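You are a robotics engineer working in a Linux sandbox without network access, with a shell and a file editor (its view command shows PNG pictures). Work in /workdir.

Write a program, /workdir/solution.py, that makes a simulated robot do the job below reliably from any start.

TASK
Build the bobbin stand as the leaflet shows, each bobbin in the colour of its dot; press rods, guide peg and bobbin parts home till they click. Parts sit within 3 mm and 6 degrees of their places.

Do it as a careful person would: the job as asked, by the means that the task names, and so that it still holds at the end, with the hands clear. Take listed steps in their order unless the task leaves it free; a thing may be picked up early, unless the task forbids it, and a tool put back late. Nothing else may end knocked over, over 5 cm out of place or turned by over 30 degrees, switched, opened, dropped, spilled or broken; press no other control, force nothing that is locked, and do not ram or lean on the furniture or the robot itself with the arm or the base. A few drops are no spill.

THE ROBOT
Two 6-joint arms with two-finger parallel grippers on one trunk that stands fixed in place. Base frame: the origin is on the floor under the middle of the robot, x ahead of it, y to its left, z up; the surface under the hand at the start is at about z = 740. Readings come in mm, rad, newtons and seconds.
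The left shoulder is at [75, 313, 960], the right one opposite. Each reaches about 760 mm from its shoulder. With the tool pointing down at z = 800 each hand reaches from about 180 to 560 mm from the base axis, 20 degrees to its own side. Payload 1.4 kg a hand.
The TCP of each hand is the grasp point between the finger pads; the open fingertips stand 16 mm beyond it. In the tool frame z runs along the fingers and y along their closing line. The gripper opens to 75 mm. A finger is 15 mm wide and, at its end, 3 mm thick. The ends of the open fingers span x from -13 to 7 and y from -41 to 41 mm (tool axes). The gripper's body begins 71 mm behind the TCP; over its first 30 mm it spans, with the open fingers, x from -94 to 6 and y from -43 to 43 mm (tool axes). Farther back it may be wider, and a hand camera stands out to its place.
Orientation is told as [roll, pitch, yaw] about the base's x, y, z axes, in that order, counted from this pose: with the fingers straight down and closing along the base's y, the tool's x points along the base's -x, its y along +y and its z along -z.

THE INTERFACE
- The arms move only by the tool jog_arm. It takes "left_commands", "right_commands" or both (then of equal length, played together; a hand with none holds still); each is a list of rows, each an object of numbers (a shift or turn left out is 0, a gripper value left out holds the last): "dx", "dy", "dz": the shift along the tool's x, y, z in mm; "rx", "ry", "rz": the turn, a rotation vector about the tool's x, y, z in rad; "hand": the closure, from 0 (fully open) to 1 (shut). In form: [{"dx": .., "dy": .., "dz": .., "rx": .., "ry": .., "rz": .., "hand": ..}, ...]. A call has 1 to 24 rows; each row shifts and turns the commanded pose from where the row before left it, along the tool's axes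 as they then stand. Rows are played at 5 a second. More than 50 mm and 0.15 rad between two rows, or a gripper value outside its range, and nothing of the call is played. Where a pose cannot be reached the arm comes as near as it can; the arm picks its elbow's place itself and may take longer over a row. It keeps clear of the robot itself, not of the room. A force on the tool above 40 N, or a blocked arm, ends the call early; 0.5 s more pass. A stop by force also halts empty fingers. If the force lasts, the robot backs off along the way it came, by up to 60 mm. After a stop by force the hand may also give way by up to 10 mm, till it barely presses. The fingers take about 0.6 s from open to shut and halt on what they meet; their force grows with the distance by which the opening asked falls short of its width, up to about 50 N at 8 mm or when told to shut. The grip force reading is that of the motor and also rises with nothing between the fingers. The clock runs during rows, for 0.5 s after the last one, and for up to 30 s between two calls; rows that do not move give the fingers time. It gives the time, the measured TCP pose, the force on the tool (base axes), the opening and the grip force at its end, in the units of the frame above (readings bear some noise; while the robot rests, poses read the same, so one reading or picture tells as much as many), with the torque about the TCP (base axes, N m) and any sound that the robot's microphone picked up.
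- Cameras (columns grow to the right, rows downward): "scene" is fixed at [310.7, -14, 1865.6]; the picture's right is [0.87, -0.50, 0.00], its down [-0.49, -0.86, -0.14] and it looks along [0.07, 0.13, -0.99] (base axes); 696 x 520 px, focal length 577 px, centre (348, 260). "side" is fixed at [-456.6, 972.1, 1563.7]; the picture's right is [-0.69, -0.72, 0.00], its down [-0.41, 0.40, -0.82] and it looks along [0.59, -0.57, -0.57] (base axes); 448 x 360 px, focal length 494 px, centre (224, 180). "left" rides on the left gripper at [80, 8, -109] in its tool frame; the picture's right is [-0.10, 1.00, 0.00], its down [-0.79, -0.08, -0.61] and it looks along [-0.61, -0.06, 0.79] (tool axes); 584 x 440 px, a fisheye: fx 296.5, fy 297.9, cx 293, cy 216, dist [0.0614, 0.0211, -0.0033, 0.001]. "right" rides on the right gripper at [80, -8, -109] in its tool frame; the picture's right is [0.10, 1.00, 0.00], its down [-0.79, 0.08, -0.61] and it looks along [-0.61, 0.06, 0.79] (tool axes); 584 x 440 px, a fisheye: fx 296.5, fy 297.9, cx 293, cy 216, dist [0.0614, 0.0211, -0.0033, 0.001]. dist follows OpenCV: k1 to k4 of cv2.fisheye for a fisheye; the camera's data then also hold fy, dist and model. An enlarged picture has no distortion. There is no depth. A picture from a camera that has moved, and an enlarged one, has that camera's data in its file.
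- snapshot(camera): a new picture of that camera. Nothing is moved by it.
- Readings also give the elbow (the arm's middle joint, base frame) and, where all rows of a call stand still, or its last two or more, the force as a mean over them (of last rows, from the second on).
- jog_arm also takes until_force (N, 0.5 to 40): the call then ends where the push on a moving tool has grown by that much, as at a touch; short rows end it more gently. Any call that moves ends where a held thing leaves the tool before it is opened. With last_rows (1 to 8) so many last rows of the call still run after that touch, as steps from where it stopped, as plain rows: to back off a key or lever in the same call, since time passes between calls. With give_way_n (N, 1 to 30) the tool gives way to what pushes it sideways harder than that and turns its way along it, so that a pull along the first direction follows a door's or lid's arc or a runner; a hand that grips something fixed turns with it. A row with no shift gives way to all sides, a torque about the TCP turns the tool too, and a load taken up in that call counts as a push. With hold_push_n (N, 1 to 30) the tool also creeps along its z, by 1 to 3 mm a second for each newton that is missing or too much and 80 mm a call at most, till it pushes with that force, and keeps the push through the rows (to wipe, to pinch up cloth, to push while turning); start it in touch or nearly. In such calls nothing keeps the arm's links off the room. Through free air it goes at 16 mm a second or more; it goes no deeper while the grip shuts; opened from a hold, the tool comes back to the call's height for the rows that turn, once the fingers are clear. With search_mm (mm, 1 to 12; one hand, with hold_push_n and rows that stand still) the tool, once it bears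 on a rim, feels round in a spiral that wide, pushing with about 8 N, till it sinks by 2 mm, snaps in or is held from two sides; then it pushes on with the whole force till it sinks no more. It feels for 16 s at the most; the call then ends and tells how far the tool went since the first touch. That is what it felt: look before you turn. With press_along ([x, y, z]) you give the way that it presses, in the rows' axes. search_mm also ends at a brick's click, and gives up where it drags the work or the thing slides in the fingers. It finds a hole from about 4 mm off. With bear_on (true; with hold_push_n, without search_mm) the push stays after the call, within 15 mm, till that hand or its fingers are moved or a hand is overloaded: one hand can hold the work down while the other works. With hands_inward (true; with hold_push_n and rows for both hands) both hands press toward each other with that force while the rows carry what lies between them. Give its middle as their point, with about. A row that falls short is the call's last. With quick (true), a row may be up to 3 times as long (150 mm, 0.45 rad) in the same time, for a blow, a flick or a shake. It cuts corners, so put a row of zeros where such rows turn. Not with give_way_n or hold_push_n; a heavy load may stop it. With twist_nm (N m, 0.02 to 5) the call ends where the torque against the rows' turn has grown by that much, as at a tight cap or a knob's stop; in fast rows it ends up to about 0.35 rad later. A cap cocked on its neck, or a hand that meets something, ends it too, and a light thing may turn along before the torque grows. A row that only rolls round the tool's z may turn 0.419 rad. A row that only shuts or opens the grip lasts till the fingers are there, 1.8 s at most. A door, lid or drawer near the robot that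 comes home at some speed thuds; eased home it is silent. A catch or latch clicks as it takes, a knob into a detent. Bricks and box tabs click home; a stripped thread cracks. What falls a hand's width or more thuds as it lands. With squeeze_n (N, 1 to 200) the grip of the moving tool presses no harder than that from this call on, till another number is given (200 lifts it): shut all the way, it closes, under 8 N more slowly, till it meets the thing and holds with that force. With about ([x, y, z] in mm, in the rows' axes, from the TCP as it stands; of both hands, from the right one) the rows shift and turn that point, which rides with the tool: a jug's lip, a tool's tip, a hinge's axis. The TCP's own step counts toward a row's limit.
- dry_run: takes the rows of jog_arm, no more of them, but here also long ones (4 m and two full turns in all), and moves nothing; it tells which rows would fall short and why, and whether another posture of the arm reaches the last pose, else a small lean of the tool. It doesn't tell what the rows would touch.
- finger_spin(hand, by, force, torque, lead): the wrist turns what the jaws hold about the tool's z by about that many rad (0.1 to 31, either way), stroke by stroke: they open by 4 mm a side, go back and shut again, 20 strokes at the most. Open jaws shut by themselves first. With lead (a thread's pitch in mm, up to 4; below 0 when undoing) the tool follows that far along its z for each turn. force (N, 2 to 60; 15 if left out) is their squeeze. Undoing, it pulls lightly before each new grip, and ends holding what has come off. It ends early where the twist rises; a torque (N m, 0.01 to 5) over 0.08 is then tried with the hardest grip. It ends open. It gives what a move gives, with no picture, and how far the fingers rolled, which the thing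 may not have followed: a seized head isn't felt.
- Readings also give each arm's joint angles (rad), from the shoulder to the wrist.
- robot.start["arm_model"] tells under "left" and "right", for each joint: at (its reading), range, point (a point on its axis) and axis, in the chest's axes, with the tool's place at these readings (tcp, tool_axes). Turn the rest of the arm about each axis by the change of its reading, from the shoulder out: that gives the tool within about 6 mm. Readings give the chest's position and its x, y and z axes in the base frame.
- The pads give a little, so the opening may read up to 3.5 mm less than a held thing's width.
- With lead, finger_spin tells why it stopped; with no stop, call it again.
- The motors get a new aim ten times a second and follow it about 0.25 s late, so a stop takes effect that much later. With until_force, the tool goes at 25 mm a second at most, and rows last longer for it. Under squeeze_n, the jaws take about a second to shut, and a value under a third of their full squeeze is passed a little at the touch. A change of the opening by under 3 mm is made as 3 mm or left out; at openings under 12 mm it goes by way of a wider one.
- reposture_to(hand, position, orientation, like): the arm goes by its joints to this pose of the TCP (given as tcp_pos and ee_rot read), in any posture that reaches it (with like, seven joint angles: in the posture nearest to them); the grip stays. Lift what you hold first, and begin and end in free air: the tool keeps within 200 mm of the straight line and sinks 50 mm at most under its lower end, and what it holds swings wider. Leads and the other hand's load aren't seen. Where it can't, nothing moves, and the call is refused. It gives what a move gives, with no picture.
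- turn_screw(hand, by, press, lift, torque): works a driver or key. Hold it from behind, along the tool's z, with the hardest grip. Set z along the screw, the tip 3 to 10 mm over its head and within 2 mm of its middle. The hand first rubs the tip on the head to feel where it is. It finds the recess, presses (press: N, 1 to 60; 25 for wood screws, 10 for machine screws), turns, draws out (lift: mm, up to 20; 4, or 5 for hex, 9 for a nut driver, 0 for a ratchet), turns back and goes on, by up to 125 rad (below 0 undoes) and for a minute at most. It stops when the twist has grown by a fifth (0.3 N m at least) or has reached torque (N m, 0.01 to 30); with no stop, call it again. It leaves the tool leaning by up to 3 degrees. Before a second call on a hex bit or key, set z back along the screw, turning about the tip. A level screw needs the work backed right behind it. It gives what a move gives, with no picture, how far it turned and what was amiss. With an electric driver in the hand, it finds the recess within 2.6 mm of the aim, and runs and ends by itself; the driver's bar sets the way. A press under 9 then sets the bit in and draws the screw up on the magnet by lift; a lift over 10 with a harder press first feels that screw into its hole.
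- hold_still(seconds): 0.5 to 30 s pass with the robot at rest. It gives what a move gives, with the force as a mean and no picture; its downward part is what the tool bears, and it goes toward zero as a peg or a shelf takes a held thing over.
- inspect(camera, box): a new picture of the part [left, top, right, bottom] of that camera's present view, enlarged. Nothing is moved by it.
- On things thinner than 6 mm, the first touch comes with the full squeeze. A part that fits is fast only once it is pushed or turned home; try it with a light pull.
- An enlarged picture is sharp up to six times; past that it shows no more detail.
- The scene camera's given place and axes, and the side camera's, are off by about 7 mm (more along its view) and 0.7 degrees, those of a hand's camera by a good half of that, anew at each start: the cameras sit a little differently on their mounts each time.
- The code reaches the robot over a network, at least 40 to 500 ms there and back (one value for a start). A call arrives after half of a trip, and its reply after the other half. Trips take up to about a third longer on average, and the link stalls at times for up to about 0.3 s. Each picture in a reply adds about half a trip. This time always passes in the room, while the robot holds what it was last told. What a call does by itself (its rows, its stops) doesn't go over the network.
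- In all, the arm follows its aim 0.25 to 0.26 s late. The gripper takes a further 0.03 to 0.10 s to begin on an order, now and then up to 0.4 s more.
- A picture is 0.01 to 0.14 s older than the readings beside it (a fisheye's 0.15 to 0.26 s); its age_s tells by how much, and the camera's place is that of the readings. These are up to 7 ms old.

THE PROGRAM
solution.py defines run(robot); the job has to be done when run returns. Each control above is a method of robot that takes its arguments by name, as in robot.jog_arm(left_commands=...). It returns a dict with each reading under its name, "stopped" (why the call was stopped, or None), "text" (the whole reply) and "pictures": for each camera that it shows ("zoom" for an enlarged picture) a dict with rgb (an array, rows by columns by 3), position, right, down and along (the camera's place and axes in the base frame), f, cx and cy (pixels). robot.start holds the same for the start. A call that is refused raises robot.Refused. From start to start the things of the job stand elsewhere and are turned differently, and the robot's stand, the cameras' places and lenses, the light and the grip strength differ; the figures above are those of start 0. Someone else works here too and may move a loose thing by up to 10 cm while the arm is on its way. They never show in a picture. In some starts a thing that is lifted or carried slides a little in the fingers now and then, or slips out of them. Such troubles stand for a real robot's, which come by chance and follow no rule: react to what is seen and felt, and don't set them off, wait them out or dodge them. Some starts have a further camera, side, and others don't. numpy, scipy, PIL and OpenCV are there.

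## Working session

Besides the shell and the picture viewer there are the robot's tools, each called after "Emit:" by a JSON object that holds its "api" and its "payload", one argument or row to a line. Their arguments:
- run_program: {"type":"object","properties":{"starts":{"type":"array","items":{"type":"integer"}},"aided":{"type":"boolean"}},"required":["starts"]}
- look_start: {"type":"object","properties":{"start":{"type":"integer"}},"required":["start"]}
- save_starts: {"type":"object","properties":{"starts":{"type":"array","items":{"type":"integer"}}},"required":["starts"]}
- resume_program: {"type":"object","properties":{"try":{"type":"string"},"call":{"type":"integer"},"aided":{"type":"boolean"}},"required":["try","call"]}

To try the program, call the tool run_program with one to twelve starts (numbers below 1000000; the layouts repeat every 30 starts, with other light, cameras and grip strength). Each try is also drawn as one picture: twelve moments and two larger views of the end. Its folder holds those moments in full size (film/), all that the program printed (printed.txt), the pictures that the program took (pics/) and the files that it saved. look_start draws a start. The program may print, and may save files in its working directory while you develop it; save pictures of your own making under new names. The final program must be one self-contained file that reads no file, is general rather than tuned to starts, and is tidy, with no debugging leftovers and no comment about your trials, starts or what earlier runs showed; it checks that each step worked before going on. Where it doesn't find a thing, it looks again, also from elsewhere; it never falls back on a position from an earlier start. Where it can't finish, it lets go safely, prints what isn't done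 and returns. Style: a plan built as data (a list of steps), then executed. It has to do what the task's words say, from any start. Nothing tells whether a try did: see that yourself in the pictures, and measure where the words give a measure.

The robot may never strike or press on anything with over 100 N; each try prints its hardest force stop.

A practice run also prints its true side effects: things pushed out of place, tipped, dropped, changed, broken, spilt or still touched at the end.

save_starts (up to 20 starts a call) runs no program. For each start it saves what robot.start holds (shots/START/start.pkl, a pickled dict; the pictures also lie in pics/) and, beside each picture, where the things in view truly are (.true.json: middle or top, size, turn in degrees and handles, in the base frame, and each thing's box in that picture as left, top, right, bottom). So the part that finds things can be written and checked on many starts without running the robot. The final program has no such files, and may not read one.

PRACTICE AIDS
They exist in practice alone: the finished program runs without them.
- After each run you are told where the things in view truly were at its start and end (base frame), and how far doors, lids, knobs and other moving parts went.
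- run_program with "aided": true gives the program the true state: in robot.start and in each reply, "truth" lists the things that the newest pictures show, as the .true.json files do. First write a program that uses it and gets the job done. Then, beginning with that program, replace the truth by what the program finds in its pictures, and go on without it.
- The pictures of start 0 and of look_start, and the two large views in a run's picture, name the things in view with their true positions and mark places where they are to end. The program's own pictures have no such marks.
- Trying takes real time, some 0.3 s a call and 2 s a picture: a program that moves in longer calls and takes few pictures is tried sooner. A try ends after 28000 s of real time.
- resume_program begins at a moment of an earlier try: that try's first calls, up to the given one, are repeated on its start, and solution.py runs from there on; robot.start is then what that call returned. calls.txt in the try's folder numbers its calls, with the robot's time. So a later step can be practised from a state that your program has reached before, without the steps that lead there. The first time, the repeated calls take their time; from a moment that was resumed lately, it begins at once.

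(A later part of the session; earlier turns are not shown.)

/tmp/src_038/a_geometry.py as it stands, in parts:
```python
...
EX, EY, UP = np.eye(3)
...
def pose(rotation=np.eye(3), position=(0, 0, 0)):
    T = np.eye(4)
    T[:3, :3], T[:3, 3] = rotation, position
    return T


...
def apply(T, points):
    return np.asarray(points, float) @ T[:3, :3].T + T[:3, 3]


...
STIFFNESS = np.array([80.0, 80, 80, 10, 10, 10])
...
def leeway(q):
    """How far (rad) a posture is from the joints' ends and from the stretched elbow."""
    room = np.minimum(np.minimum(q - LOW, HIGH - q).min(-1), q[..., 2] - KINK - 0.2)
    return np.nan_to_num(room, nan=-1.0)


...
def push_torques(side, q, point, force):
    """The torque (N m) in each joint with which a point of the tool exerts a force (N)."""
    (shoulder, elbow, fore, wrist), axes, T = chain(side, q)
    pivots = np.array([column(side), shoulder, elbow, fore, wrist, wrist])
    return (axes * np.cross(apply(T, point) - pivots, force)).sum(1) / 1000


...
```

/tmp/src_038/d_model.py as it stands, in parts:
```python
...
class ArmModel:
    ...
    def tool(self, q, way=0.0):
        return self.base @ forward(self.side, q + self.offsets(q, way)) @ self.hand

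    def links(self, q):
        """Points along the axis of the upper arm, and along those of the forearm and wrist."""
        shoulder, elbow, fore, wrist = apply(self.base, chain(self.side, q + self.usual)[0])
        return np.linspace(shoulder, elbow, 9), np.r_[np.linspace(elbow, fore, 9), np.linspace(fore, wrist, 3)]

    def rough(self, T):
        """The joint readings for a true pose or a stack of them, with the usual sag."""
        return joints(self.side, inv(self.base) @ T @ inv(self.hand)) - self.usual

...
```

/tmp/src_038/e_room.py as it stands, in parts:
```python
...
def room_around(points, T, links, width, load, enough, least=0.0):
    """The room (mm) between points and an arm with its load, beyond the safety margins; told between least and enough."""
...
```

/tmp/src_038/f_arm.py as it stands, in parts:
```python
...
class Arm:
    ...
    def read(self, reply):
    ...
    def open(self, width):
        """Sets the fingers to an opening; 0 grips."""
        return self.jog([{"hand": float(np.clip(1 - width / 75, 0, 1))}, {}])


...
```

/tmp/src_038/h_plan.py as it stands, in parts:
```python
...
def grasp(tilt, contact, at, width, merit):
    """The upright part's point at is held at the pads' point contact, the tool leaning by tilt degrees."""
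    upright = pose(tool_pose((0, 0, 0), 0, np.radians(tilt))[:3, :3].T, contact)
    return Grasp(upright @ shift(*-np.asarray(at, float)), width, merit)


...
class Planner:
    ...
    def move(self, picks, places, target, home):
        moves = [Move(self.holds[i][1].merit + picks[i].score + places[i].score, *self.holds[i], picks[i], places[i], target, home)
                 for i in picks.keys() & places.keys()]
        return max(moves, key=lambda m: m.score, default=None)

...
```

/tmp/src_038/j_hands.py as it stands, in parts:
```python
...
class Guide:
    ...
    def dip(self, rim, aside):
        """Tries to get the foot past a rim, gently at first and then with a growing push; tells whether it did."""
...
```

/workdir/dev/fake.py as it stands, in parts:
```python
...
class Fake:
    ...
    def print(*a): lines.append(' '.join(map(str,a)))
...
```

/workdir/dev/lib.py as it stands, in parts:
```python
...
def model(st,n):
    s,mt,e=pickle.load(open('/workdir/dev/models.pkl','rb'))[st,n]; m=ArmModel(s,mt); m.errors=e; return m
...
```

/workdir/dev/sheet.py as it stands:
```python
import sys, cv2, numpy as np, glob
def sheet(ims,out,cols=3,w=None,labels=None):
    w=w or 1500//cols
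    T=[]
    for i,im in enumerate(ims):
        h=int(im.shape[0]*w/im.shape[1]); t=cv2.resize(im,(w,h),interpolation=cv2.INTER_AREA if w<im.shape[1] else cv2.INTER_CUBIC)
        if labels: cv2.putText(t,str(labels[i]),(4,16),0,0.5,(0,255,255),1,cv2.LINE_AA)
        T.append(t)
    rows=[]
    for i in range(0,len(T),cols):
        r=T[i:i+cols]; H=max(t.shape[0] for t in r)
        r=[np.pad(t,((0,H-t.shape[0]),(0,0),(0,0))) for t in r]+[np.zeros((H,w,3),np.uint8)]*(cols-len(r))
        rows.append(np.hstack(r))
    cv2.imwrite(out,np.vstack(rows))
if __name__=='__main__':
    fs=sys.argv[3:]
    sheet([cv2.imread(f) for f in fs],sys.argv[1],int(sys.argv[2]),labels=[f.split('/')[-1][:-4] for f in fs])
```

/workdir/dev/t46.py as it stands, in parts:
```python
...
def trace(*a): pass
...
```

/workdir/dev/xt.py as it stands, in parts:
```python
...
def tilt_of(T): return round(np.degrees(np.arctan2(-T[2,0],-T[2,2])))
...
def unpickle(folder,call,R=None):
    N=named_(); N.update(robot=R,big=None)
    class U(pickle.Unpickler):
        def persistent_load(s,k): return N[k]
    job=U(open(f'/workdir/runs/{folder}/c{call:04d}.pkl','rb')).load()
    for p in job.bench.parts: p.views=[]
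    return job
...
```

```bash
cd /workdir && p(){ sed -n "$2p" runs/038_start$1/trace.txt | grep -v -e '^ *pic' -e 'in hand' | sed 's/  */ /g; s/\[ /[/g; s/ \]/]/g' | cut -c1-${3:-130}; echo ......; }; p 19 1020,1118 110;  p 18 660,708 110
```

```text
 bear 3 0 [0.38 -1.49 7.84] [-0.86 0.6 2.52] False
 bear 5 2 [-1.17 -1.45 0.07] [0.81 -0.61 2.18] False
 bear 0 0.0 [-1.16 -0.97 0.08] [0.95 -0.41 0.32] False
 bear 4 0.0 [-0.44 -0.64 0.02] [0.29 -0.8 5.12] False
 bear 0 0.0 [-0.72 -0.21 1.42] [0.22 -0.25 -0.16] False
measure 0.79 875 0.93 172 [-0.2 0.6 0. 0. 0.1 -0.1] [-0. -0.8 -0.6 -0.2 0. -0.1]
 offset [[-0.22 0.13 1.48]] [-0.07 0.2]
 turn on 5.5 0.91 0.78 1 0.0 0.52
watch -0.4 977 [579.03 -160.01 963.26]
measure 0.74 871 0.89 152 [0.4 0.5 0.4 -0.2 0. -0.2] [-0. -1.8 -0. -0.2 -0.2 -0.]
 offset [[-0.29 -0.24 6.04]] [-0.42 -0.14]
 bear 4 0.0 [-0.58 -1.4 -0.64] [-0.63 0.74 3.29] False
 bear 0 0.0 [-0.76 -0.85 0.16] [0.92 -0.34 -0.68] False
measure 0.74 857 0.88 162 [-0.3 0.6 0.2 -0.1 -0.1 -0.2] [0. -0.1 0.4 -0.1 -0. -0.]
 offset [[-0.45 -0.25 0.3]] [-0.17 -0.02]
 turn on 13 0.39 1.04 1 0.0 0.39
watch -1.1 702 [536.47 -184.31 968.07]
measure 0.67 891 0.95 147 [1.4 1.3 -0.4 -0.2 -0.1 0.1] [-0.3 -1. 0.6 -0.1 -0.1 -0.1]
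 offset [[-0.08 -0.19 13.55]] [-0.69 0.46]
watch 0.34 0 [532.79 -181.99 968.68]
measure 0.69 887 0.98 137 [-0. -0. 0.1 -0. 0. 0.] [-0.1 -0.2 -0. -0. 0. -0.]
 offset [[-0.06 -0.2 13.52]] [-0.67 0.46]
settle [0.09 0.5 -0.55 -0.25 0.33 0.26] 1.0
settle [-1.26 0.54 -2.7 -0.13 0.21 0.14] 3.06
settle [-2.31 1.15 -2.71 -0.1 0.24 0.16] 3.75
settle [-2.79 0.98 -2.96 -0.2 0.24 -0.09] 4.17
settle [-2.91 1.44 -2.36 -0.43 0.18 0.11] 4.09
settle [-2.82 0.46 -3.39 -0.31 0.17 0.13] 4.44
TROUBLE the left arm cannot reach there
plank 0.83 87
!! 1649.8 thud None
plank 0.27 173
plank 0.27 173
plank 1.0 168
 spotted 0.94 1.0 168
 plank moved by 111.54
feel 0.1 411 [2.22 0.44 1.12 -1.28 0.51 0.73]
feel 0.14 405 [3.34 0.29 -7.41 2.7 -3.71 -1.75]
feel 0.13 445 [1.41 -6.66 1.47 -4.26 -31.17 2.95]
watch 0.5 676 [495.02 -112.63 1012.55]
measure 0.15 866 0.88 125 [0.6 1.9 0.2 0.2 0.1 -0.3] [-2.6 1.1 2.2 0.3 0.5 -0.2]
feel 0.1 402 [2.58 -0.2 0.23 -0.05 -0.28 0.12]
feel 0.14 419 [5.15 -0.34 -7.44 1.56 -12.28 -0.53]
feel 0.12 434 [3.18 -6.67 -1.63 -4.59 -35.72 2.21]
measure 0.16 889 0.88 126 [0.7 1.8 -0.1 0.2 0.1 -0.2] [-2.7 1.2 2.4 0.3 0.4 -0.2]
TROUBLE the purple end is not to be seen in the fingers
plank 0.99 126
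 plank moved by 0.58
feel 0.11 398 [1.08 -0.08 2.09 0.23 -1.07 -0.13]
feel 0.15 449 [4.74 -0.63 -6.04 2.18 -17.93 -0.65]
feel 0.16 443 [3.64 2.35 3.36 12.18 -15.91 -5.6]
watch 0.23 987 [445.36 -28.99 1015.83]
measure 0.1 937 0.88 94 [-0. 1.5 1.1 0.2 -0.2 -0.4] [-1.4 2.4 2.1 0.5 0.2 -0.4]
feel 0.1 398 [0.84 -0.16 2.27 0.41 -0.46 -0.22]
feel 0.14 421 [3.58 -1.19 -6.75 0.46 -14.17 0.07]
feel 0.2 443 [4.06 2.6 3.41 12.66 -16.33 -5.73]
measure 0.11 937 0.94 93 [-0.2 1.6 1.1 0.2 -0.3 -0.4] [-1.7 2.5 2. 0.5 0.3 -0.5]
TROUBLE the purple end is not to be seen in the fingers
plank 0.99 126
 plank moved by 0.26
CHECKPOINT 1083 cpu 173
plank 1.0 168
 plank moved by 0.11
=== purple end left -0.4 35 35 seat 1698.4
round 0.88 109 [2.49 -16.25 0.72]
sharpen purple end 0.84 0.85 455 [1.87 -0.23 -0.92 -0.11 -0.51 0.01]
TROUBLE the purple end is not where it was
plank 1.0 168
 plank moved by 0.1
tray 1.01 0.8 502.0 -252.0 256.0
 guess rail 0.98 0.95 [526.14 -259.51 756.78] 
 guess purple end 1.05 0.79 [301.18 -25.71 754.97] 
 guess rail 0.65 0.86 [519.13 -286.77 756.22] spare
 guess rail 0.67 0.76 [534.45 -228.45 756.79] spare
 guess rod 1.0 0.26 [638.62 -205.43 823.08] spare
 guess rod 1.0 0.2 [624.82 -256.99 818.93] spare
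 guess rod 1.0 0.17 [612.92 -300.81 823.25] spare
 guess rod 1.0 0.14 [596.77 -361.47 821.24] spare
=== purple end left -0.58 36 35 seat 1739.0
......
settle [-1.35 -0.98 0.08 0.07 -0.05 0.11] 1.65
settle [-1.31 -2.1 -0.43 0.39 -0.3 0.17] 2.57
settle [0.36 -0.29 -0.09 0.01 -0.08 -0.31] 0.62
 bear 3 0 [-2.27 -1.09 7.7] [-0.29 -0.23 2.65] False
 bear 5 2 [-1.42 -1.32 7.92] [0.49 0.45 3.57] False
 bear 8 2.5 [-2.26 -0.57 8.01] [0.34 0.56 6.24] False
 bear 0 0.0 [-1.61 1.69 11.41] [-0.36 -0.14 -0.23] False
measure 0.77 453 0.66 198 [-0.3 0.3 0.7 -0.1 -0. 0.3] [-0.5 -0.5 0.5 0.2 -0.1 0.1]
 offset [[-1.29 2.74 16.89]] [-0.09 -0.64]
settle [2.4 0.56 -0.74 -0.05 0.48 -0.4] 2.83
settle [-1.12 2.36 0.69 -0.45 -0.01 -0.03] 2.84
settle [-0.65 -0.57 0.39 -0.03 -0.01 0.16] 0.88
 dip 6.0 8.66 [-0.3 0.5 0.5]
 bear 3 0 [-2.36 1.57 7.97] [-0.81 -1.22 3.77] False
 bear 5 2 [-2.09 0.11 2.72] [2.71 3.64 -0.39] False
 bear 0 0.0 [-1.53 1.61 4.62] [0.28 -0.28 -0.57] False
 bear 4 0.0 [-1.23 0.5 0.98] [0.21 0.74 3.2] False
 bear 8 0.0 [-2.35 1.12 1.06] [-0.07 0.42 6.94] False
 bear 12 0.0 [-4.5 1.73 -0.35] [0.71 1.64 10.38] False
 bear 16 0.0 [-7.36 1.28 -2.23] [-0.35 -0.27 15.93] False
!! 1023.3 snap None
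SHORT [('right hand out of reach, approached as far as the arm can', "row 4 (row 4: the arm would meet the rob
SHORT [('right hand out of reach, approached as far as the arm can', "row 3 (row 3: the arm would meet the rob
TROUBLE the right arm fell short
plank 0.82 140
 plank moved by 1.35
=== orange core left -0.48 25 25 seat 1029.1
SHORT [('right hand out of reach, approached as far as the arm can', "row 3 (row 3: the arm would meet the rob
TROUBLE the right arm fell short
plank 0.84 141
 plank moved by 1.44
=== orange core right -0.51 25 25 seat 1037.6
round 0.74 76 [-0.74 -0.5 -0.53]
 neighbour orange end 0.74 19
sharpen orange core 0.59 0.58 333 [-0.88 -0.06 0.45 0.05 0.53 0.]
settle [-48.9 4.82 -31.23 -1.76 -14.14 0.52] 58.22
settle [-48.55 5.44 -30.62 -1.77 -13.73 0.61] 57.66
settle [-48.03 5.8 -31.17 -1.8 -13.17 0.46] 57.55
settle [-48.17 5.51 -31.25 -1.84 -13.17 0.41] 57.68
settle [-48.08 4.87 -31. -1.9 -13.28 0.64] 57.41
settle [-47.95 4.75 -30.71 -1.84 -13.04 0.66] 57.14
TROUBLE something is in the way of the right hand
plank 0.92 131
 plank moved by 1.45
TROUBLE jog_arm was refused: row 1 steps farther than a row can; nothing moved
plank 0.92 131
......
```

View /workdir/runs/038_start19/film.png

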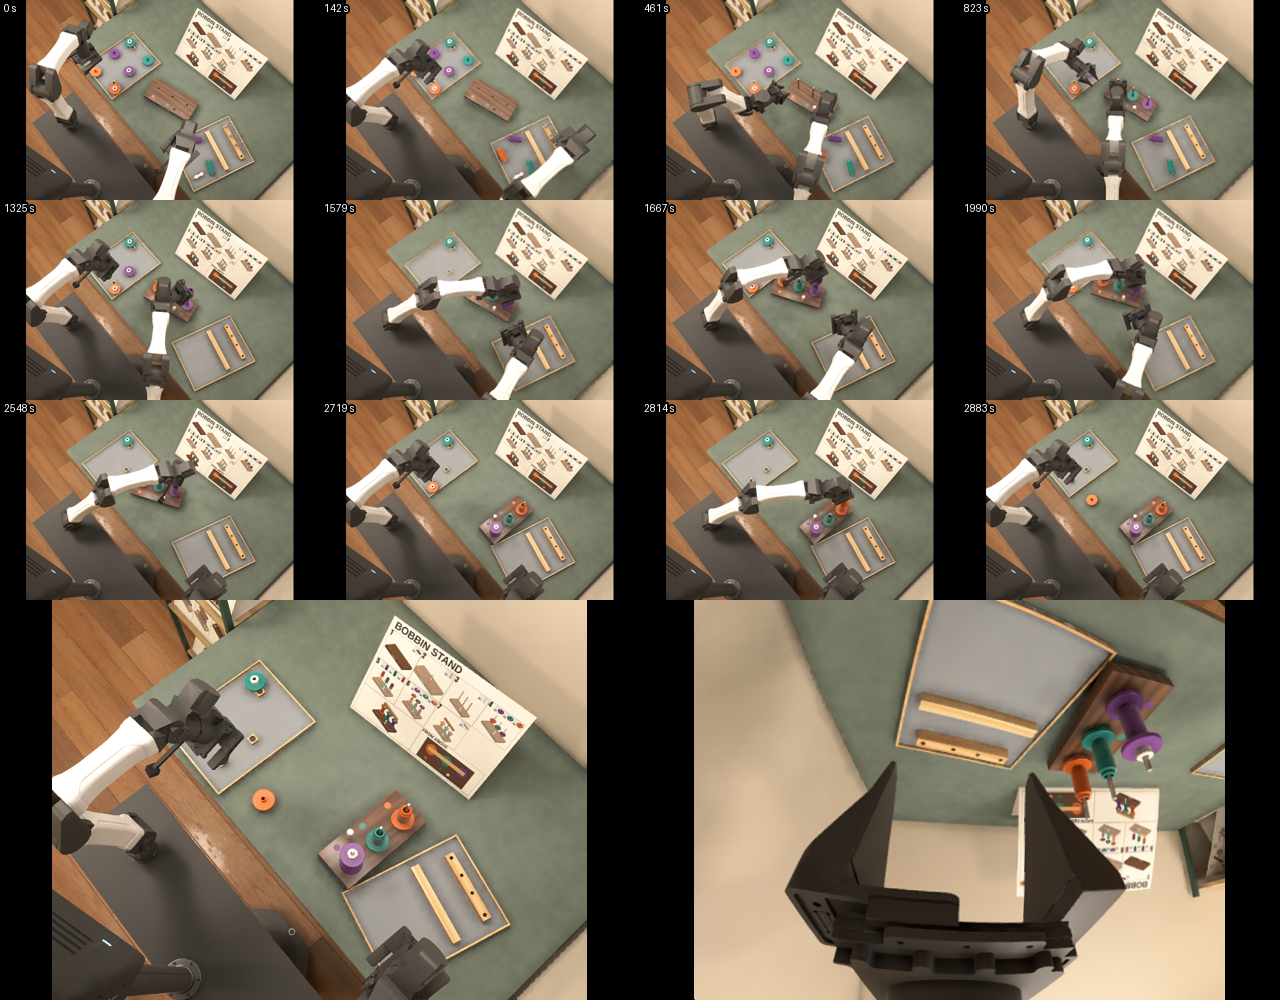

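```bash
cd /workdir && p(){ sed -n "$2p" runs/038_start$1/trace.txt | grep -v -e '^ *pic' -e 'in hand' -e guess -e '^plank' -e '^watch' | sed 's/  */ /g; s/\[ /[/g; s/ \]/]/g' | cut -c1-${3:-130}; echo ......; }; p 7 133,153 90; p 7 283,330 90; p 5 176,191 90; p 7 715,775 90; p 3 355,381 90
```

```text
=== guide peg right -5.01 33 -60 seat 153.4
round 0.87 31 [-0.22 -0.38 -0.83]
 neighbour rod 0.77 48
 neighbour rod 0.0 0.0
 neighbour rod 0.92 48
 neighbour teal core 0.66 79
 neighbour rail 0.96 74
sharpen guide peg 0.93 0.93 110 [-0.22 0.06 -1.05 -0.11 -0.4 -0.]
settle [-0.19 -0.99 2.07 0.17 -0.22 0.27] 2.31
settle [0.44 0.65 0.74 0.06 -0.08 0.06] 1.08
sharpen guide peg 0.91 0.92 210 [0.08 0.95 0.45 0.12 0.09 -0.]
settle [-2.2 0.13 0.72 -0.02 -0.36 0.19] 2.32
settle [-0.18 -0.15 -0.21 -0.05 -0.23 0.08] 0.32
settle [3.85 0.13 4.92 0.01 0.09 0.43] 6.25
settle [6.12 1.98 2.5 -0.19 0.74 -0.11] 6.91
settle [6.08 1.86 1.91 -0.33 0.95 -0.37] 6.64
settle [6.29 2.14 1.72 -0.45 1.2 -0.48] 6.86
TROUBLE something is in the way of the right hand
......
=== guide peg right -6.57 32 -60 seat 412.0
round 0.84 31 [0.75 -1.59 0.12]
 neighbour rod 0.84 50
 neighbour rod 0.52 48
 neighbour rod 0.0 0.0
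 neighbour teal core 0.61 80
 neighbour rail 0.81 77
sharpen guide peg 0.93 0.94 108 [0.67 0.07 0.8 -0.11 -0.5 0.]
settle [-0.8 -2.74 -0.28 0.16 -0.45 0.32] 2.87
settle [-0.13 -1.21 -1.32 0.1 -0.16 0.01] 1.79
sharpen guide peg 0.85 0.51 211 [0.99 1.52 0.27 0.22 -0.04 0.]
settle [-0.44 -0.46 -0.61 -0.07 -0.21 -0.23] 0.88
settle [3.47 0.06 5.39 -0.19 0.07 0.17] 6.41
settle [5.94 2.67 2.22 -0.36 0.73 -0.44] 6.89
settle [5.45 2.6 1.77 -0.37 0.76 -0.46] 6.29
settle [5.51 3.28 1.58 -0.65 0.93 -0.45] 6.61
TROUBLE something is in the way of the right hand
 plank moved by 0.08
tray 1.04 0.8 446.0 -302.0 278.0
......
=== guide peg left -1.21 30 -60 seat 295.6
round 0.84 38 [-3.82 -1.38 -0.59]
 neighbour rod 0.77 65
 neighbour purple end 0.85 189
sharpen guide peg 0.87 0.9 135 [1.98 0.31 3.94 0.1 -0.39 0.]
settle [-0.66 -0.63 0.12 -0.38 0.13 -0.02] 0.92
sharpen guide peg 0.87 0.86 261 [0.11 -0.23 -0.45 0. 0.12 0.]
settle [-1.12 -0.84 -1.14 -0. 0.07 0.42] 1.81
settle [-1.34 0.53 -1.29 -0.46 0.01 0.13] 1.94
settle [-1.09 0.41 -0.48 -0.26 -0.06 0.09] 1.26
settle [0.37 -0.2 0.68 0.07 0.19 -0.16] 0.8
grip 0.0 [-0.48 -0.07 0.15]
TROUBLE the grip on the guide peg is 0 mm wide
......
 offset [[-3.21 -1.76 135.79]] [0.45 0.14]
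settle [3.2 -0.57 0.14 0.04 0.29 -0.36] 3.42
settle [2.9 0.33 -0.29 -0.26 0.29 -0.15] 3.12
settle [0.81 -0.07 -1.25 -0.08 0.21 0.1] 1.54
settle [1.03 0.29 -1.37 -0.21 0.3 0.01] 1.84
settle [0.26 0.57 0.3 -0.12 0.3 0.15] 0.84
 bear 3 0 [-2.62 0.46 131.03] [0.09 0.69 2.04] False
 bear 5 2 [-1.88 -0.52 123.67] [2.19 0.12 0.17] False
 bear 0 0.0 [-0.23 -0.26 124.18] [0.38 -0.26 -0.33] False
measure 0.8 759 0.9 487 [-0.5 -0.6 -0.7 -0.2 0.2 0.1] [-1.2 1.2 1.3 0.3 -0.1 0.]
 offset [[0.03 0.4 14.16]] [-0.18 0.27]
 bear 4 0.0 [-0.4 -0.06 0.46] [-0.32 0.58 3.59] False
 bear 8 0.0 [-0.15 0.44 0.98] [-0.51 0.19 8.71] False
 bear 0 0.0 [0.44 -0.81 1.84] [-0.17 0.64 -0.87] False
measure 0.83 777 0.9 437 [0.4 -0.4 0.1 -0. 0. -0.1] [-0.1 0. 0.1 -0. -0. 0.]
 offset [[0.54 -0.22 1.96]] [0.14 -0.1]
 bear 4 1.5 [0.12 0.02 0.44] [0.68 0.59 1.91] False
 bear 8 1.5 [0.53 0.75 0.83] [0.14 -0.19 6.66] False
 bear 0 0.0 [0.82 -0.01 3.27] [-0.43 0.32 -0.84] False
measure 0.81 782 0.9 440 [-0.5 -0. -0. 0. -0.1 0.1] [-0.1 0. 0.1 0.1 -0. 0.]
 offset [[0.37 -0.24 3.1]] [0.06 -0.48]
 bear 4 3.0 [-0.99 -1.33 0.44] [0.37 -0.06 2.86] False
 bear 8 3.0 [-0.56 -0.44 0.65] [0.63 0.02 8.13] False
 bear 0 0.0 [-0.18 -1.28 2.08] [-0.1 0.15 -0.7] False
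measure 0.79 783 0.89 444 [1. -0.3 0.4 0.1 -0. -0.1] [-0.1 0.1 0.2 0. 0. -0.]
 offset [[0.5 -0.34 2.12]] [-0.11 -0.21]
TROUBLE the purple whorl does not go home
 plank moved by 1.32
feel 0.84 323 [-0.01 0.01 -0. 0.01 -0.03 0.01]
measure 0.83 888 0.98 305 [-2.2 0.3 -0.9 0.2 0.3 0.] [-1.1 1.6 -0.5 0.2 0.1 -0.]
 offset [[1.71 1.38 161.13]] [-0.66 0.29]
measure 0.81 878 0.98 329 [0.7 0.6 0.4 -0.2 0. 0.1] [-0.1 0.2 0.1 0.1 -0.1 -0.]
 offset [[-0.76 1.41 136.51]] [-0.73 -0.38]
settle [0.4 -0.4 1.07 -0.51 0.52 -0.36] 1.36
settle [0.54 -0.34 0.6 -0.03 0.51 0.03] 1.14
settle [0.95 0.27 -0.32 0.06 0.53 -0.03] 1.31
settle [0.51 0.52 -0.5 -0.01 0.35 0.1] 0.99
 dip 126.0 126.82 [-0.4 -0.1 -0.2]
 dip 122.0 122.82 [0. -0.7 0.4]
measure 0.83 793 0.97 527 [0.9 2.4 -0.3 0.1 0.1 0.1] [-1.1 0.4 0.3 0.1 0. 0.]
 offset [[-0.18 0.4 12.99]] [-0.63 -0.05]
......
 offset [[-1.32 0.38 45.57]] [0.42 0.72]
measure 0.96 156 0.99 752 [0.1 0.1 -0.2 -0.1 0. 0.] [-0. -2. 0.1 0.4 -0.1 0.3]
 offset [[-0.42 -2.03 21.4]] [0.45 0.78]
settle [-1.38 0.64 -2.22 -0.27 -0.25 0.03] 2.81
settle [-1.92 -0.15 -2.67 0.08 -0.28 0.31] 3.32
settle [-1.53 -0.18 -1.82 0.05 -0.28 0.26] 2.46
settle [-2.31 0.36 -0.55 -0. -0.16 -0.21] 2.55
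settle [0.06 1.15 -0.15 -0.26 0.07 -0.36] 1.2
settle [0.53 -0.37 0.63 -0.13 -0.17 0.08] 0.85
 bear 3 0 [-4.75 -0.66 18.47] [0.07 -0.19 3.1] False
 bear 5 2 [-7.89 0.84 18.25] [0.38 -0.23 3.67] False
 bear 8 2.5 [-8.05 1.06 18.23] [0.05 -0.7 6.92] False
 bear 0 0.0 [-6.96 3.85 20.84] [-0.42 -0.36 -0.77] False
measure 0.97 149 0.98 749 [0.1 0.3 -0.2 -0.1 0. -0.] [-0.1 0.2 0. -0.1 0. -0.1]
 offset [[-1.42 1.5 23.13]] [0.03 -0.01]
settle [0.46 -0.34 0.25 0.08 -0.14 -0.02] 0.66
 bear 3 0 [-2.96 -1.63 18.63] [0.25 -0.6 1.98] False
 bear 5 2 [-8.17 5.97 18.46] [-0.19 0.69 2.5] False
 bear 8 2.5 [-9.75 8.69 18.52] [0.31 0.27 6.56] False
TROUBLE the rod is not over its place
......
```

```bash
cd /workdir && cat > dev/t47.py <<'E'
import re,glob,sys,collections,numpy as np
S=collections.defaultdict(lambda: collections.Counter()); stuck=collections.defaultdict(list)
GATES={'peg':[13],'rod':[18],'whorl':[130],'core':[112,10],'end':[52,10],'rail':[12]}
for f in glob.glob(f'runs/{sys.argv[1]}_start*/trace.txt'):
    kind=None; seq=[]
    def flush():
        global seq
        if not seq: return
        h0=seq[0][1]; rim=min(GATES[kind],key=lambda g:abs(g-h0-2)); key=(kind,rim); dipped=seq[0][0]=='dip'
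        ok=next((n for n,h in seq if h<rim-4.5),None)
        if ok is None and seq[-1][0]=='dip' and seq[-1][1]<rim-4: ok='dip'
        S[key][('D ' if dipped else '- ')+str(ok)]+=1
        if ok is None: stuck[key].append(round(rim-[h for n,h in seq if n=='b5'][0],1) if any(n=='b5' for n,h in seq) else None)
        seq=[]
    for l in open(f):
        l=l.replace('[',' ').replace(']',' ').split()
        if not l: continue
        if l[0]=='===': flush(); kind=next(k for k in GATES if k in l[1:3])
        elif l[0]=='dip': seq.append(('dip',float(l[2])))
        elif l[0]=='bear' and (l[1],l[2]) in (('3','0'),('5','2'),('8','2.5')): seq.append(('b'+l[1],float(l[5])))
        else: flush()
for k in sorted(S): print(k,sorted(S[k].items()),sorted(x for x in stuck[k] if x is not None))
E
python dev/t47.py 038; grep -n 'pic' runs/038_start7/trace.txt | sed -n '1,12p' | tr '\n' ' '; sed -n '133,153p' runs/038_start7/trace.txt | grep pic;  sed -n '176,191p' runs/038_start5/trace.txt | grep pic; ls runs/038_start7 | grep ^v | head -5
```

```text
('core', 10) [('- None', 47), ('- b5', 1), ('- b8', 1), ('D None', 33), ('D b5', 5), ('D b8', 4), ('D dip', 24)] [-1.5, -1.3, -1.1, -0.7, -0.6, -0.5, -0.3, -0.2, -0.2, -0.1, 0.0, 0.0, 0.2, 0.2, 0.3, 0.3, 0.4, 0.4, 0.4, 0.4, 0.4, 0.4, 0.4, 0.6, 0.6, 0.7, 0.8, 0.8, 0.8, 0.8, 0.8, 0.9, 0.9, 0.9, 1.0, 1.0, 1.1, 1.1, 1.1, 1.2, 1.2, 1.3, 1.3, 1.3, 1.3, 1.4, 1.5, 1.6, 1.6, 1.6, 1.8, 1.8, 2.0, 2.0, 2.0, 2.0, 2.1, 2.1, 2.1, 2.1, 2.1, 2.2, 2.2, 2.2, 2.2, 2.2, 2.3, 2.3, 2.3, 2.4, 2.4, 2.4, 2.4, 2.5, 2.5, 2.5, 2.6, 3.0, 3.1, 3.5]
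('core', 112) [('- b3', 13), ('- b5', 1), ('D b3', 1), ('D dip', 21)] []
('end', 10) [('- None', 30), ('- b5', 29), ('- b8', 1), ('D None', 33), ('D b3', 1), ('D b5', 7), ('D b8', 3), ('D dip', 36)] [0.9, 1.1, 1.3, 1.5, 1.6, 1.6, 1.7, 1.7, 1.8, 1.9, 1.9, 1.9, 1.9, 2.0, 2.0, 2.0, 2.0, 2.0, 2.0, 2.0, 2.1, 2.1, 2.1, 2.1, 2.1, 2.2, 2.2, 2.2, 2.2, 2.2, 2.2, 2.2, 2.2, 2.2, 2.2, 2.3, 2.3, 2.3, 2.3, 2.3, 2.3, 2.3, 2.4, 2.4, 2.4, 2.5, 2.5, 2.6, 2.6, 2.6, 2.6, 2.6, 2.7, 2.7, 2.7, 2.8, 2.8, 3.2, 3.3, 3.5, 3.8, 3.9, 4.0]
('end', 52) [('- None', 7), ('- b3', 7), ('- b5', 8), ('D None', 3), ('D b5', 2), ('D dip', 21)] [-0.3, -0.1, -0.1, -0.0, -0.0, 0.5, 0.6, 0.6, 1.0, 1.0]
('peg', 13) [('- None', 3), ('- b5', 2), ('- b8', 1), ('D None', 2), ('D b5', 6), ('D b8', 3)] [-0.8, -0.7, -0.4, -0.1, -0.1]
('rail', 12) [('- b3', 1), ('- b5', 4), ('D dip', 3)] []
('rod', 18) [('- None', 7), ('D None', 2), ('D b3', 7), ('D b5', 8), ('D dip', 19)] [-0.8, -0.6, -0.6, -0.5, -0.3, -0.2, -0.2, -0.2, 1.0]
('whorl', 130) [('- None', 2), ('- b3', 2), ('- b5', 6), ('D None', 1), ('D b3', 2), ('D dip', 26)] [-0.8, -0.6, -0.3]
60:   pic 1 127:   pic 2 129:   pic 3 141:   pic 4 145:   pic 5 186:   pic 6 188:   pic 7 217:   pic 8 219:   pic 9 241:   pic 10 243:   pic 11 280:   pic 12    pic 4
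   pic 5
   pic 10
   pic 11
v001_survey.jpg
v002_survey.jpg
v003_examine.jpg
v004_sharpen.jpg
v005_sharpen.jpg
```

```bash
cd /workdir && ls runs/038_start7/v00[1-9]* runs/038_start5/v01[0-3]* | tr '\n' ' '; python dev/sheet.py /tmp/a.png 3 runs/038_start7/v004* runs/038_start7/v005* runs/038_start7/v003* runs/038_start5/v010* runs/038_start5/v011* runs/038_start5/v013*; python -c "
from PIL import Image; im=Image.open('/tmp/a.png'); print(im.size); im.thumbnail((1400,1000)); im.save('/tmp/a.png')"; sed -n '153,283p' runs/038_start7/trace.txt | grep -e 'peg' -e examine | sed 's/  */ /g' | head -30
```

```text
runs/038_start5/v010_sharpen.jpg runs/038_start5/v011_sharpen.jpg runs/038_start5/v012_survey.jpg runs/038_start5/v013_examine.jpg runs/038_start7/v001_survey.jpg runs/038_start7/v002_survey.jpg runs/038_start7/v003_examine.jpg runs/038_start7/v004_sharpen.jpg runs/038_start7/v005_sharpen.jpg runs/038_start7/v006_survey.jpg runs/038_start7/v007_examine.jpg runs/038_start7/v008_survey.jpg runs/038_start7/v009_examine.jpg (1500, 1000)
 guess guide peg 0.72 0.6 [688.83 4.91 752.33] 
 guess guide peg 0.8 0.43 [ 592.42 -184.26 756.17] spare
 guess guide peg 0.72 0.44 [687.59 6.61 751.21] taken
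 guess guide peg 0.8 0.33 [ 585.46 -184.65 755.16] spare
 guess guide peg 0.62 0.33 [ 662.35 -123.51 749.33] spare
 guess guide peg 0.62 0.0 [ 665.34 -125.34 749.73] spare
examine 0.0 0.25 [ -2.92 1.07 73.2 -177.04 -0.2 -0.36]
 guess guide peg 0.81 0.45 [ 589.97 -184.36 756.07] 
 guess guide peg 0.73 0.52 [670.76 -55.53 748.89] 
 guess guide peg 0.81 0.41 [ 585.5 -184.74 754.85] spare
 guess guide peg 0.73 0.48 [670.4 -56.86 748.66] taken
 guess guide peg 0.77 0.42 [685.69 1.89 751.31] spare
 guess guide peg 0.77 0.0 [688.78 -0.65 750.95] spare
examine 0.37 0.3 [-2.12 2.42 -1.27 -0.04 -0.68 -0.09]
 guess guide peg 0.7 0.48 [678.14 -27.09 750.84] 
 guess guide peg 0.72 0.34 [203.62 104.46 749.94] spare
 guess guide peg 0.73 0.31 [682.13 6.62 750.42] spare
 guess guide peg 0.73 0.31 [681.7 6.66 750.16] spare
 guess guide peg 0.7 0.33 [679.5 -26.75 750.63] taken
 guess guide peg 0.72 0.25 [205.24 105.2 748.91] spare
examine 0.26 0.16 [ 0.92 2.86 -0.92 2.42 -0.82 0.02]
TROUBLE the guide peg is not to be found
 guess guide peg 0.84 0.63 [ 595.48 -182.12 755.93] 
 guess guide peg 0.77 0.58 [690.25 10.07 751.77] spare
 guess guide peg 0.84 0.36 [ 594.71 -180.93 754.71] taken
 guess guide peg 0.67 0.47 [710.41 137.62 749.56] spare
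 guess guide peg 0.77 0.28 [690.17 5.89 749.46] spare
 guess guide peg 0.67 0.34 [713.27 135.26 749.46] spare
examine 0.83 0.44 [-11.73 0.6 4.06 1.29 9.37 0.05]
=== guide peg right -6.57 32 -60 seat 412.0
```

View /tmp/a.png

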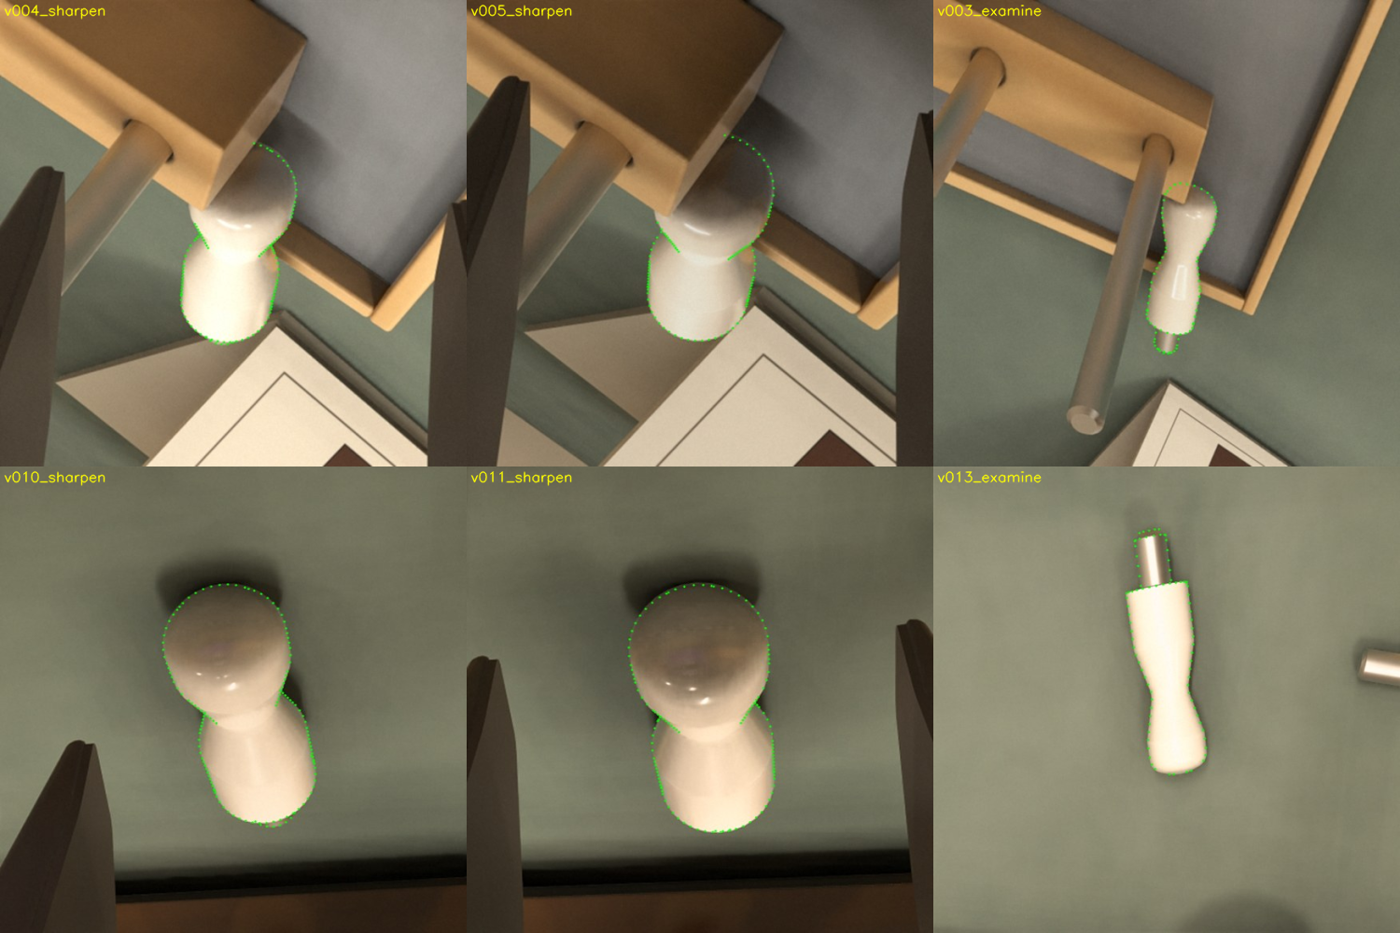

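```bash
cd /workdir
cat > dev/t48.py <<'E'
exec(open('dev/lib.py').read())
import os
def trace(*a): pass
run=None
exec(open('dev/xt.py').read())
for folder in sys.argv[1:]:
    calls=sorted(int(f[1:5]) for f in os.listdir('runs/'+folder) if f.startswith('c') and f.endswith('.pkl') and f[1].isdigit())
    for n in calls:
        job=unpickle(folder,n)
        if job.errand and job.errand.move.home and job.errand.step.clicks:
            m=job.errand.move; arm=m.arm; T=m.place.tool; q=arm.model.rough(T); st=job.bench.fixtures['stand']; pts=apply(st.pose,st.shape.skin); out=[]
            for F in (0,12,20,28):
                qs=q+push_torques(arm.side,q,m.grasp.pose[:3,3],-F*UP)*(1/STIFFNESS+arm.model.sag); Ts=arm.model.tool(qs)
                out.append((round(room_around(pts,Ts,arm.model.links(qs)[1],33,None,60,-99)),round(float(leeway(qs)),2)))
            if min(o[0] for o in out)<10 or min(o[1] for o in out)<0.05: print(folder,job.errand.part,arm.name,tilt_of(T),T[:3,3].round(),out)
E
python dev/t48.py 038_start{0,1,2,3,4,5,7,9,11,13,18,19} 2>&1 | tail -40
```

```text
038_start0 guide peg right 62 [365.  73. 787.] [(18, 0.67), (-1, 0.76), (-10, 0.73), (-16, 0.7)]
038_start0 rod right 45 [333. 214. 835.] [(33, 0.94), (13, 1.0), (2, 1.04), (-9, 0.98)]
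038_start0 orange core right 70 [333. 210. 838.] [(37, 0.77), (15, 1.04), (5, 1.07), (-6, 1.03)]
038_start1 rod left 55 [474.  30. 814.] [(60, 0.92), (60, 0.87), (36, 0.83), (9, 0.8)]
038_start1 rod right 55 [387.  39. 814.] [(60, 0.87), (34, 0.82), (13, 0.78), (-9, 0.74)]
038_start3 rod right 55 [398.  56. 814.] [(60, 0.86), (32, 0.81), (12, 0.77), (-9, 0.74)]
038_start3 purple core right 70 [394.  53. 825.] [(43, 0.44), (25, 0.6), (14, 0.57), (5, 0.54)]
038_start5 rod right 55 [342.  57. 814.] [(51, 0.87), (23, 0.82), (5, 0.78), (-6, 0.75)]
038_start5 orange core right 70 [341.  56. 825.] [(30, 0.52), (11, 0.63), (0, 0.59), (-9, 0.56)]
038_start7 rod right 55 [345. 122. 814.] [(60, 1.0), (35, 0.95), (18, 0.92), (3, 0.88)]
038_start7 purple core right 55 [342. 120. 826.] [(55, 0.99), (28, 0.94), (11, 0.9), (-4, 0.86)]
038_start9 rod right 55 [410.  -9. 814.] [(60, 0.89), (46, 0.84), (24, 0.81), (4, 0.78)]
038_start9 rod right 55 [323.  -5. 814.] [(28, 0.61), (-1, 0.57), (-12, 0.54), (-16, 0.51)]
038_start9 teal core right 55 [410. -10. 826.] [(60, 0.9), (54, 0.85), (29, 0.81), (7, 0.78)]
038_start9 orange core right 55 [322.  -6. 826.] [(28, 0.61), (-2, 0.56), (-13, 0.53), (-10, 0.5)]
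038_start9 orange core left 25 [295. -95. 841.] [(33, 1.13), (18, 1.02), (10, 0.95), (2, 0.88)]
038_start9 orange end left 25 [291. -98. 884.] [(40, 0.65), (7, 0.59), (-4, 0.55), (-14, 0.51)]
038_start11 rod left 55 [405. 130. 814.] [(60, 0.52), (24, 0.47), (-5, 0.44), (-11, 0.41)]
038_start13 rod left 70 [427.  53. 864.] [(60, 0.54), (34, 0.48), (3, 0.44), (-13, 0.41)]
038_start13 rod right 55 [350.  42. 814.] [(48, 0.78), (19, 0.73), (0, 0.69), (-12, 0.66)]
038_start18 guide peg right 62 [296. -59. 815.] [(60, 0.44), (42, 0.41), (21, 0.38), (1, 0.36)]
038_start18 rod right 35 [294.  91. 835.] [(21, 1.09), (3, 1.04), (-5, 1.0), (-13, 0.97)]
038_start18 rod right 35 [328.  10. 835.] [(29, 0.87), (9, 0.82), (-4, 0.79), (-15, 0.76)]
038_start18 rod right 35 [362. -70. 835.] [(31, 0.74), (6, 0.69), (-10, 0.66), (-14, 0.63)]
038_start18 orange core right 70 [293.  88. 838.] [(15, 0.4), (-13, 0.45), (-28, 0.42), (-38, 0.38)]
```

```bash
cd /workdir && sed -n '255,290p' runs/038_start1/trace.txt | sed 's/  */ /g' | cut -c1-150; tail -32 runs/038_start1/calls.txt | tr '\n' ';'; cat runs/038_start1/printed.txt | uniq -c
```

```text
=== rod right -0.51 55 55 seat 389.7
round 0.98 57 [-0.6 3.47 -0.08]
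 neighbour rod 0.97 32
 neighbour teal core 0.74 61
 neighbour rail 0.61 155
sharpen rod 0.95 0.95 111 [-1.26 -0.01 -0. -0. 0.21 -0. ]
 pic 21
settle [-10.03 0.33 0.79 0.11 -1.44 0.02] 10.07
settle [-5.12 -0.67 -0.41 0.13 -0.94 -0.11] 5.18
settle [-3.41 -0.62 0.46 0.09 -0.92 0.02] 3.49
settle [ 0.13 -0.48 -0.3 -0.12 0.14 0.03] 0.58
sharpen rod 0.98 0.96 209 [ 0. -1.38 0.04 -0.06 0.09 0. ]
 pic 22
settle [-2.06 -1.09 0.21 -0.01 -0.42 0.18] 2.34
settle [-0. -0.79 -0.9 0.05 0.18 0.17] 1.2
settle [-2.19 0.85 0.49 -0.27 -0.25 -0.12] 2.4
settle [ 0.23 0.98 0.01 -0.26 -0.08 -0.1 ] 1.01
settle [ 0.15 0.88 -0.05 -0.24 -0.08 -0.01] 0.9
grip 7.0 [0.13 0.11 0.05]
feel 0.89 66 [-0.29 0.64 -0.38 -0.11 -0.29 -0.12]
 pic 23
CHECKPOINT 240 cpu 46
!! 421.6 None stopped in row 8 (right hand): the held thing left the tool; the commanded pose is now the measured one
TROUBLE a move was stopped: stopped in row 8 (right hand): the held thing left the tool; the commanded pose is now the measured one
plank 0.98 204
 plank moved by 0.24
TROUBLE there is no free way for the right arm
plank 0.99 204
 plank moved by 0.23
TROUBLE there is no free way for the right arm
plank 0.99 204
 plank moved by 0.26
TROUBLE there is no free way for the right arm
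plank 0.99 204
 plank moved by 0.26
TROUBLE there is no free way for the right arm
270 455.6 s snapshot;271 456.6 s snapshot;272 458.0 s jog_arm;273 459.1 s jog_arm;274 459.4 s snapshot;275 460.4 s snapshot;276 461.8 s jog_arm;277 463.0 s jog_arm;278 463.3 s snapshot;279 464.3 s snapshot;280 465.6 s jog_arm;281 466.8 s jog_arm;282 467.1 s snapshot;283 468.1 s snapshot;284 469.5 s jog_arm;285 470.7 s jog_arm;286 471.0 s snapshot;287 472.0 s snapshot;288 473.4 s jog_arm;289 474.6 s jog_arm;290 474.9 s snapshot;291 475.9 s snapshot;292 477.3 s jog_arm;293 478.5 s jog_arm;294 478.8 s snapshot;295 479.8 s snapshot;296 481.1 s jog_arm;297 482.4 s jog_arm;298 482.6 s snapshot;299 484.8 s jog_arm;300 489.3 s jog_arm;301 490.4 s jog_arm;      1 seated guide peg True 0.73 0.8 1.1 303
      1 seated rod True 0.96 0.4 0.1 390
      1 Trying again: a move was stopped: stopped in row 8 (right hand): the held thing left the tool; the commanded pose is now the measured one.
     13 Trying again: there is no free way for the right arm.
      1 Giving up: too many attempts have failed.
      2 Not done: the rod is not fitted.
      1 Not done: the orange whorl is not fitted.
      1 Not done: the teal whorl is not fitted.
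      1 Not done: the purple whorl is not fitted.
      1 Not done: the orange core is not fitted.
      1 Not done: the teal core is not fitted.
      1 Not done: the purple core is not fitted.
      1 Not done: the orange end is not fitted.
      1 Not done: the teal end is not fitted.
      1 Not done: the purple end is not fitted.
      1 Not done: the rail is not fitted.
```

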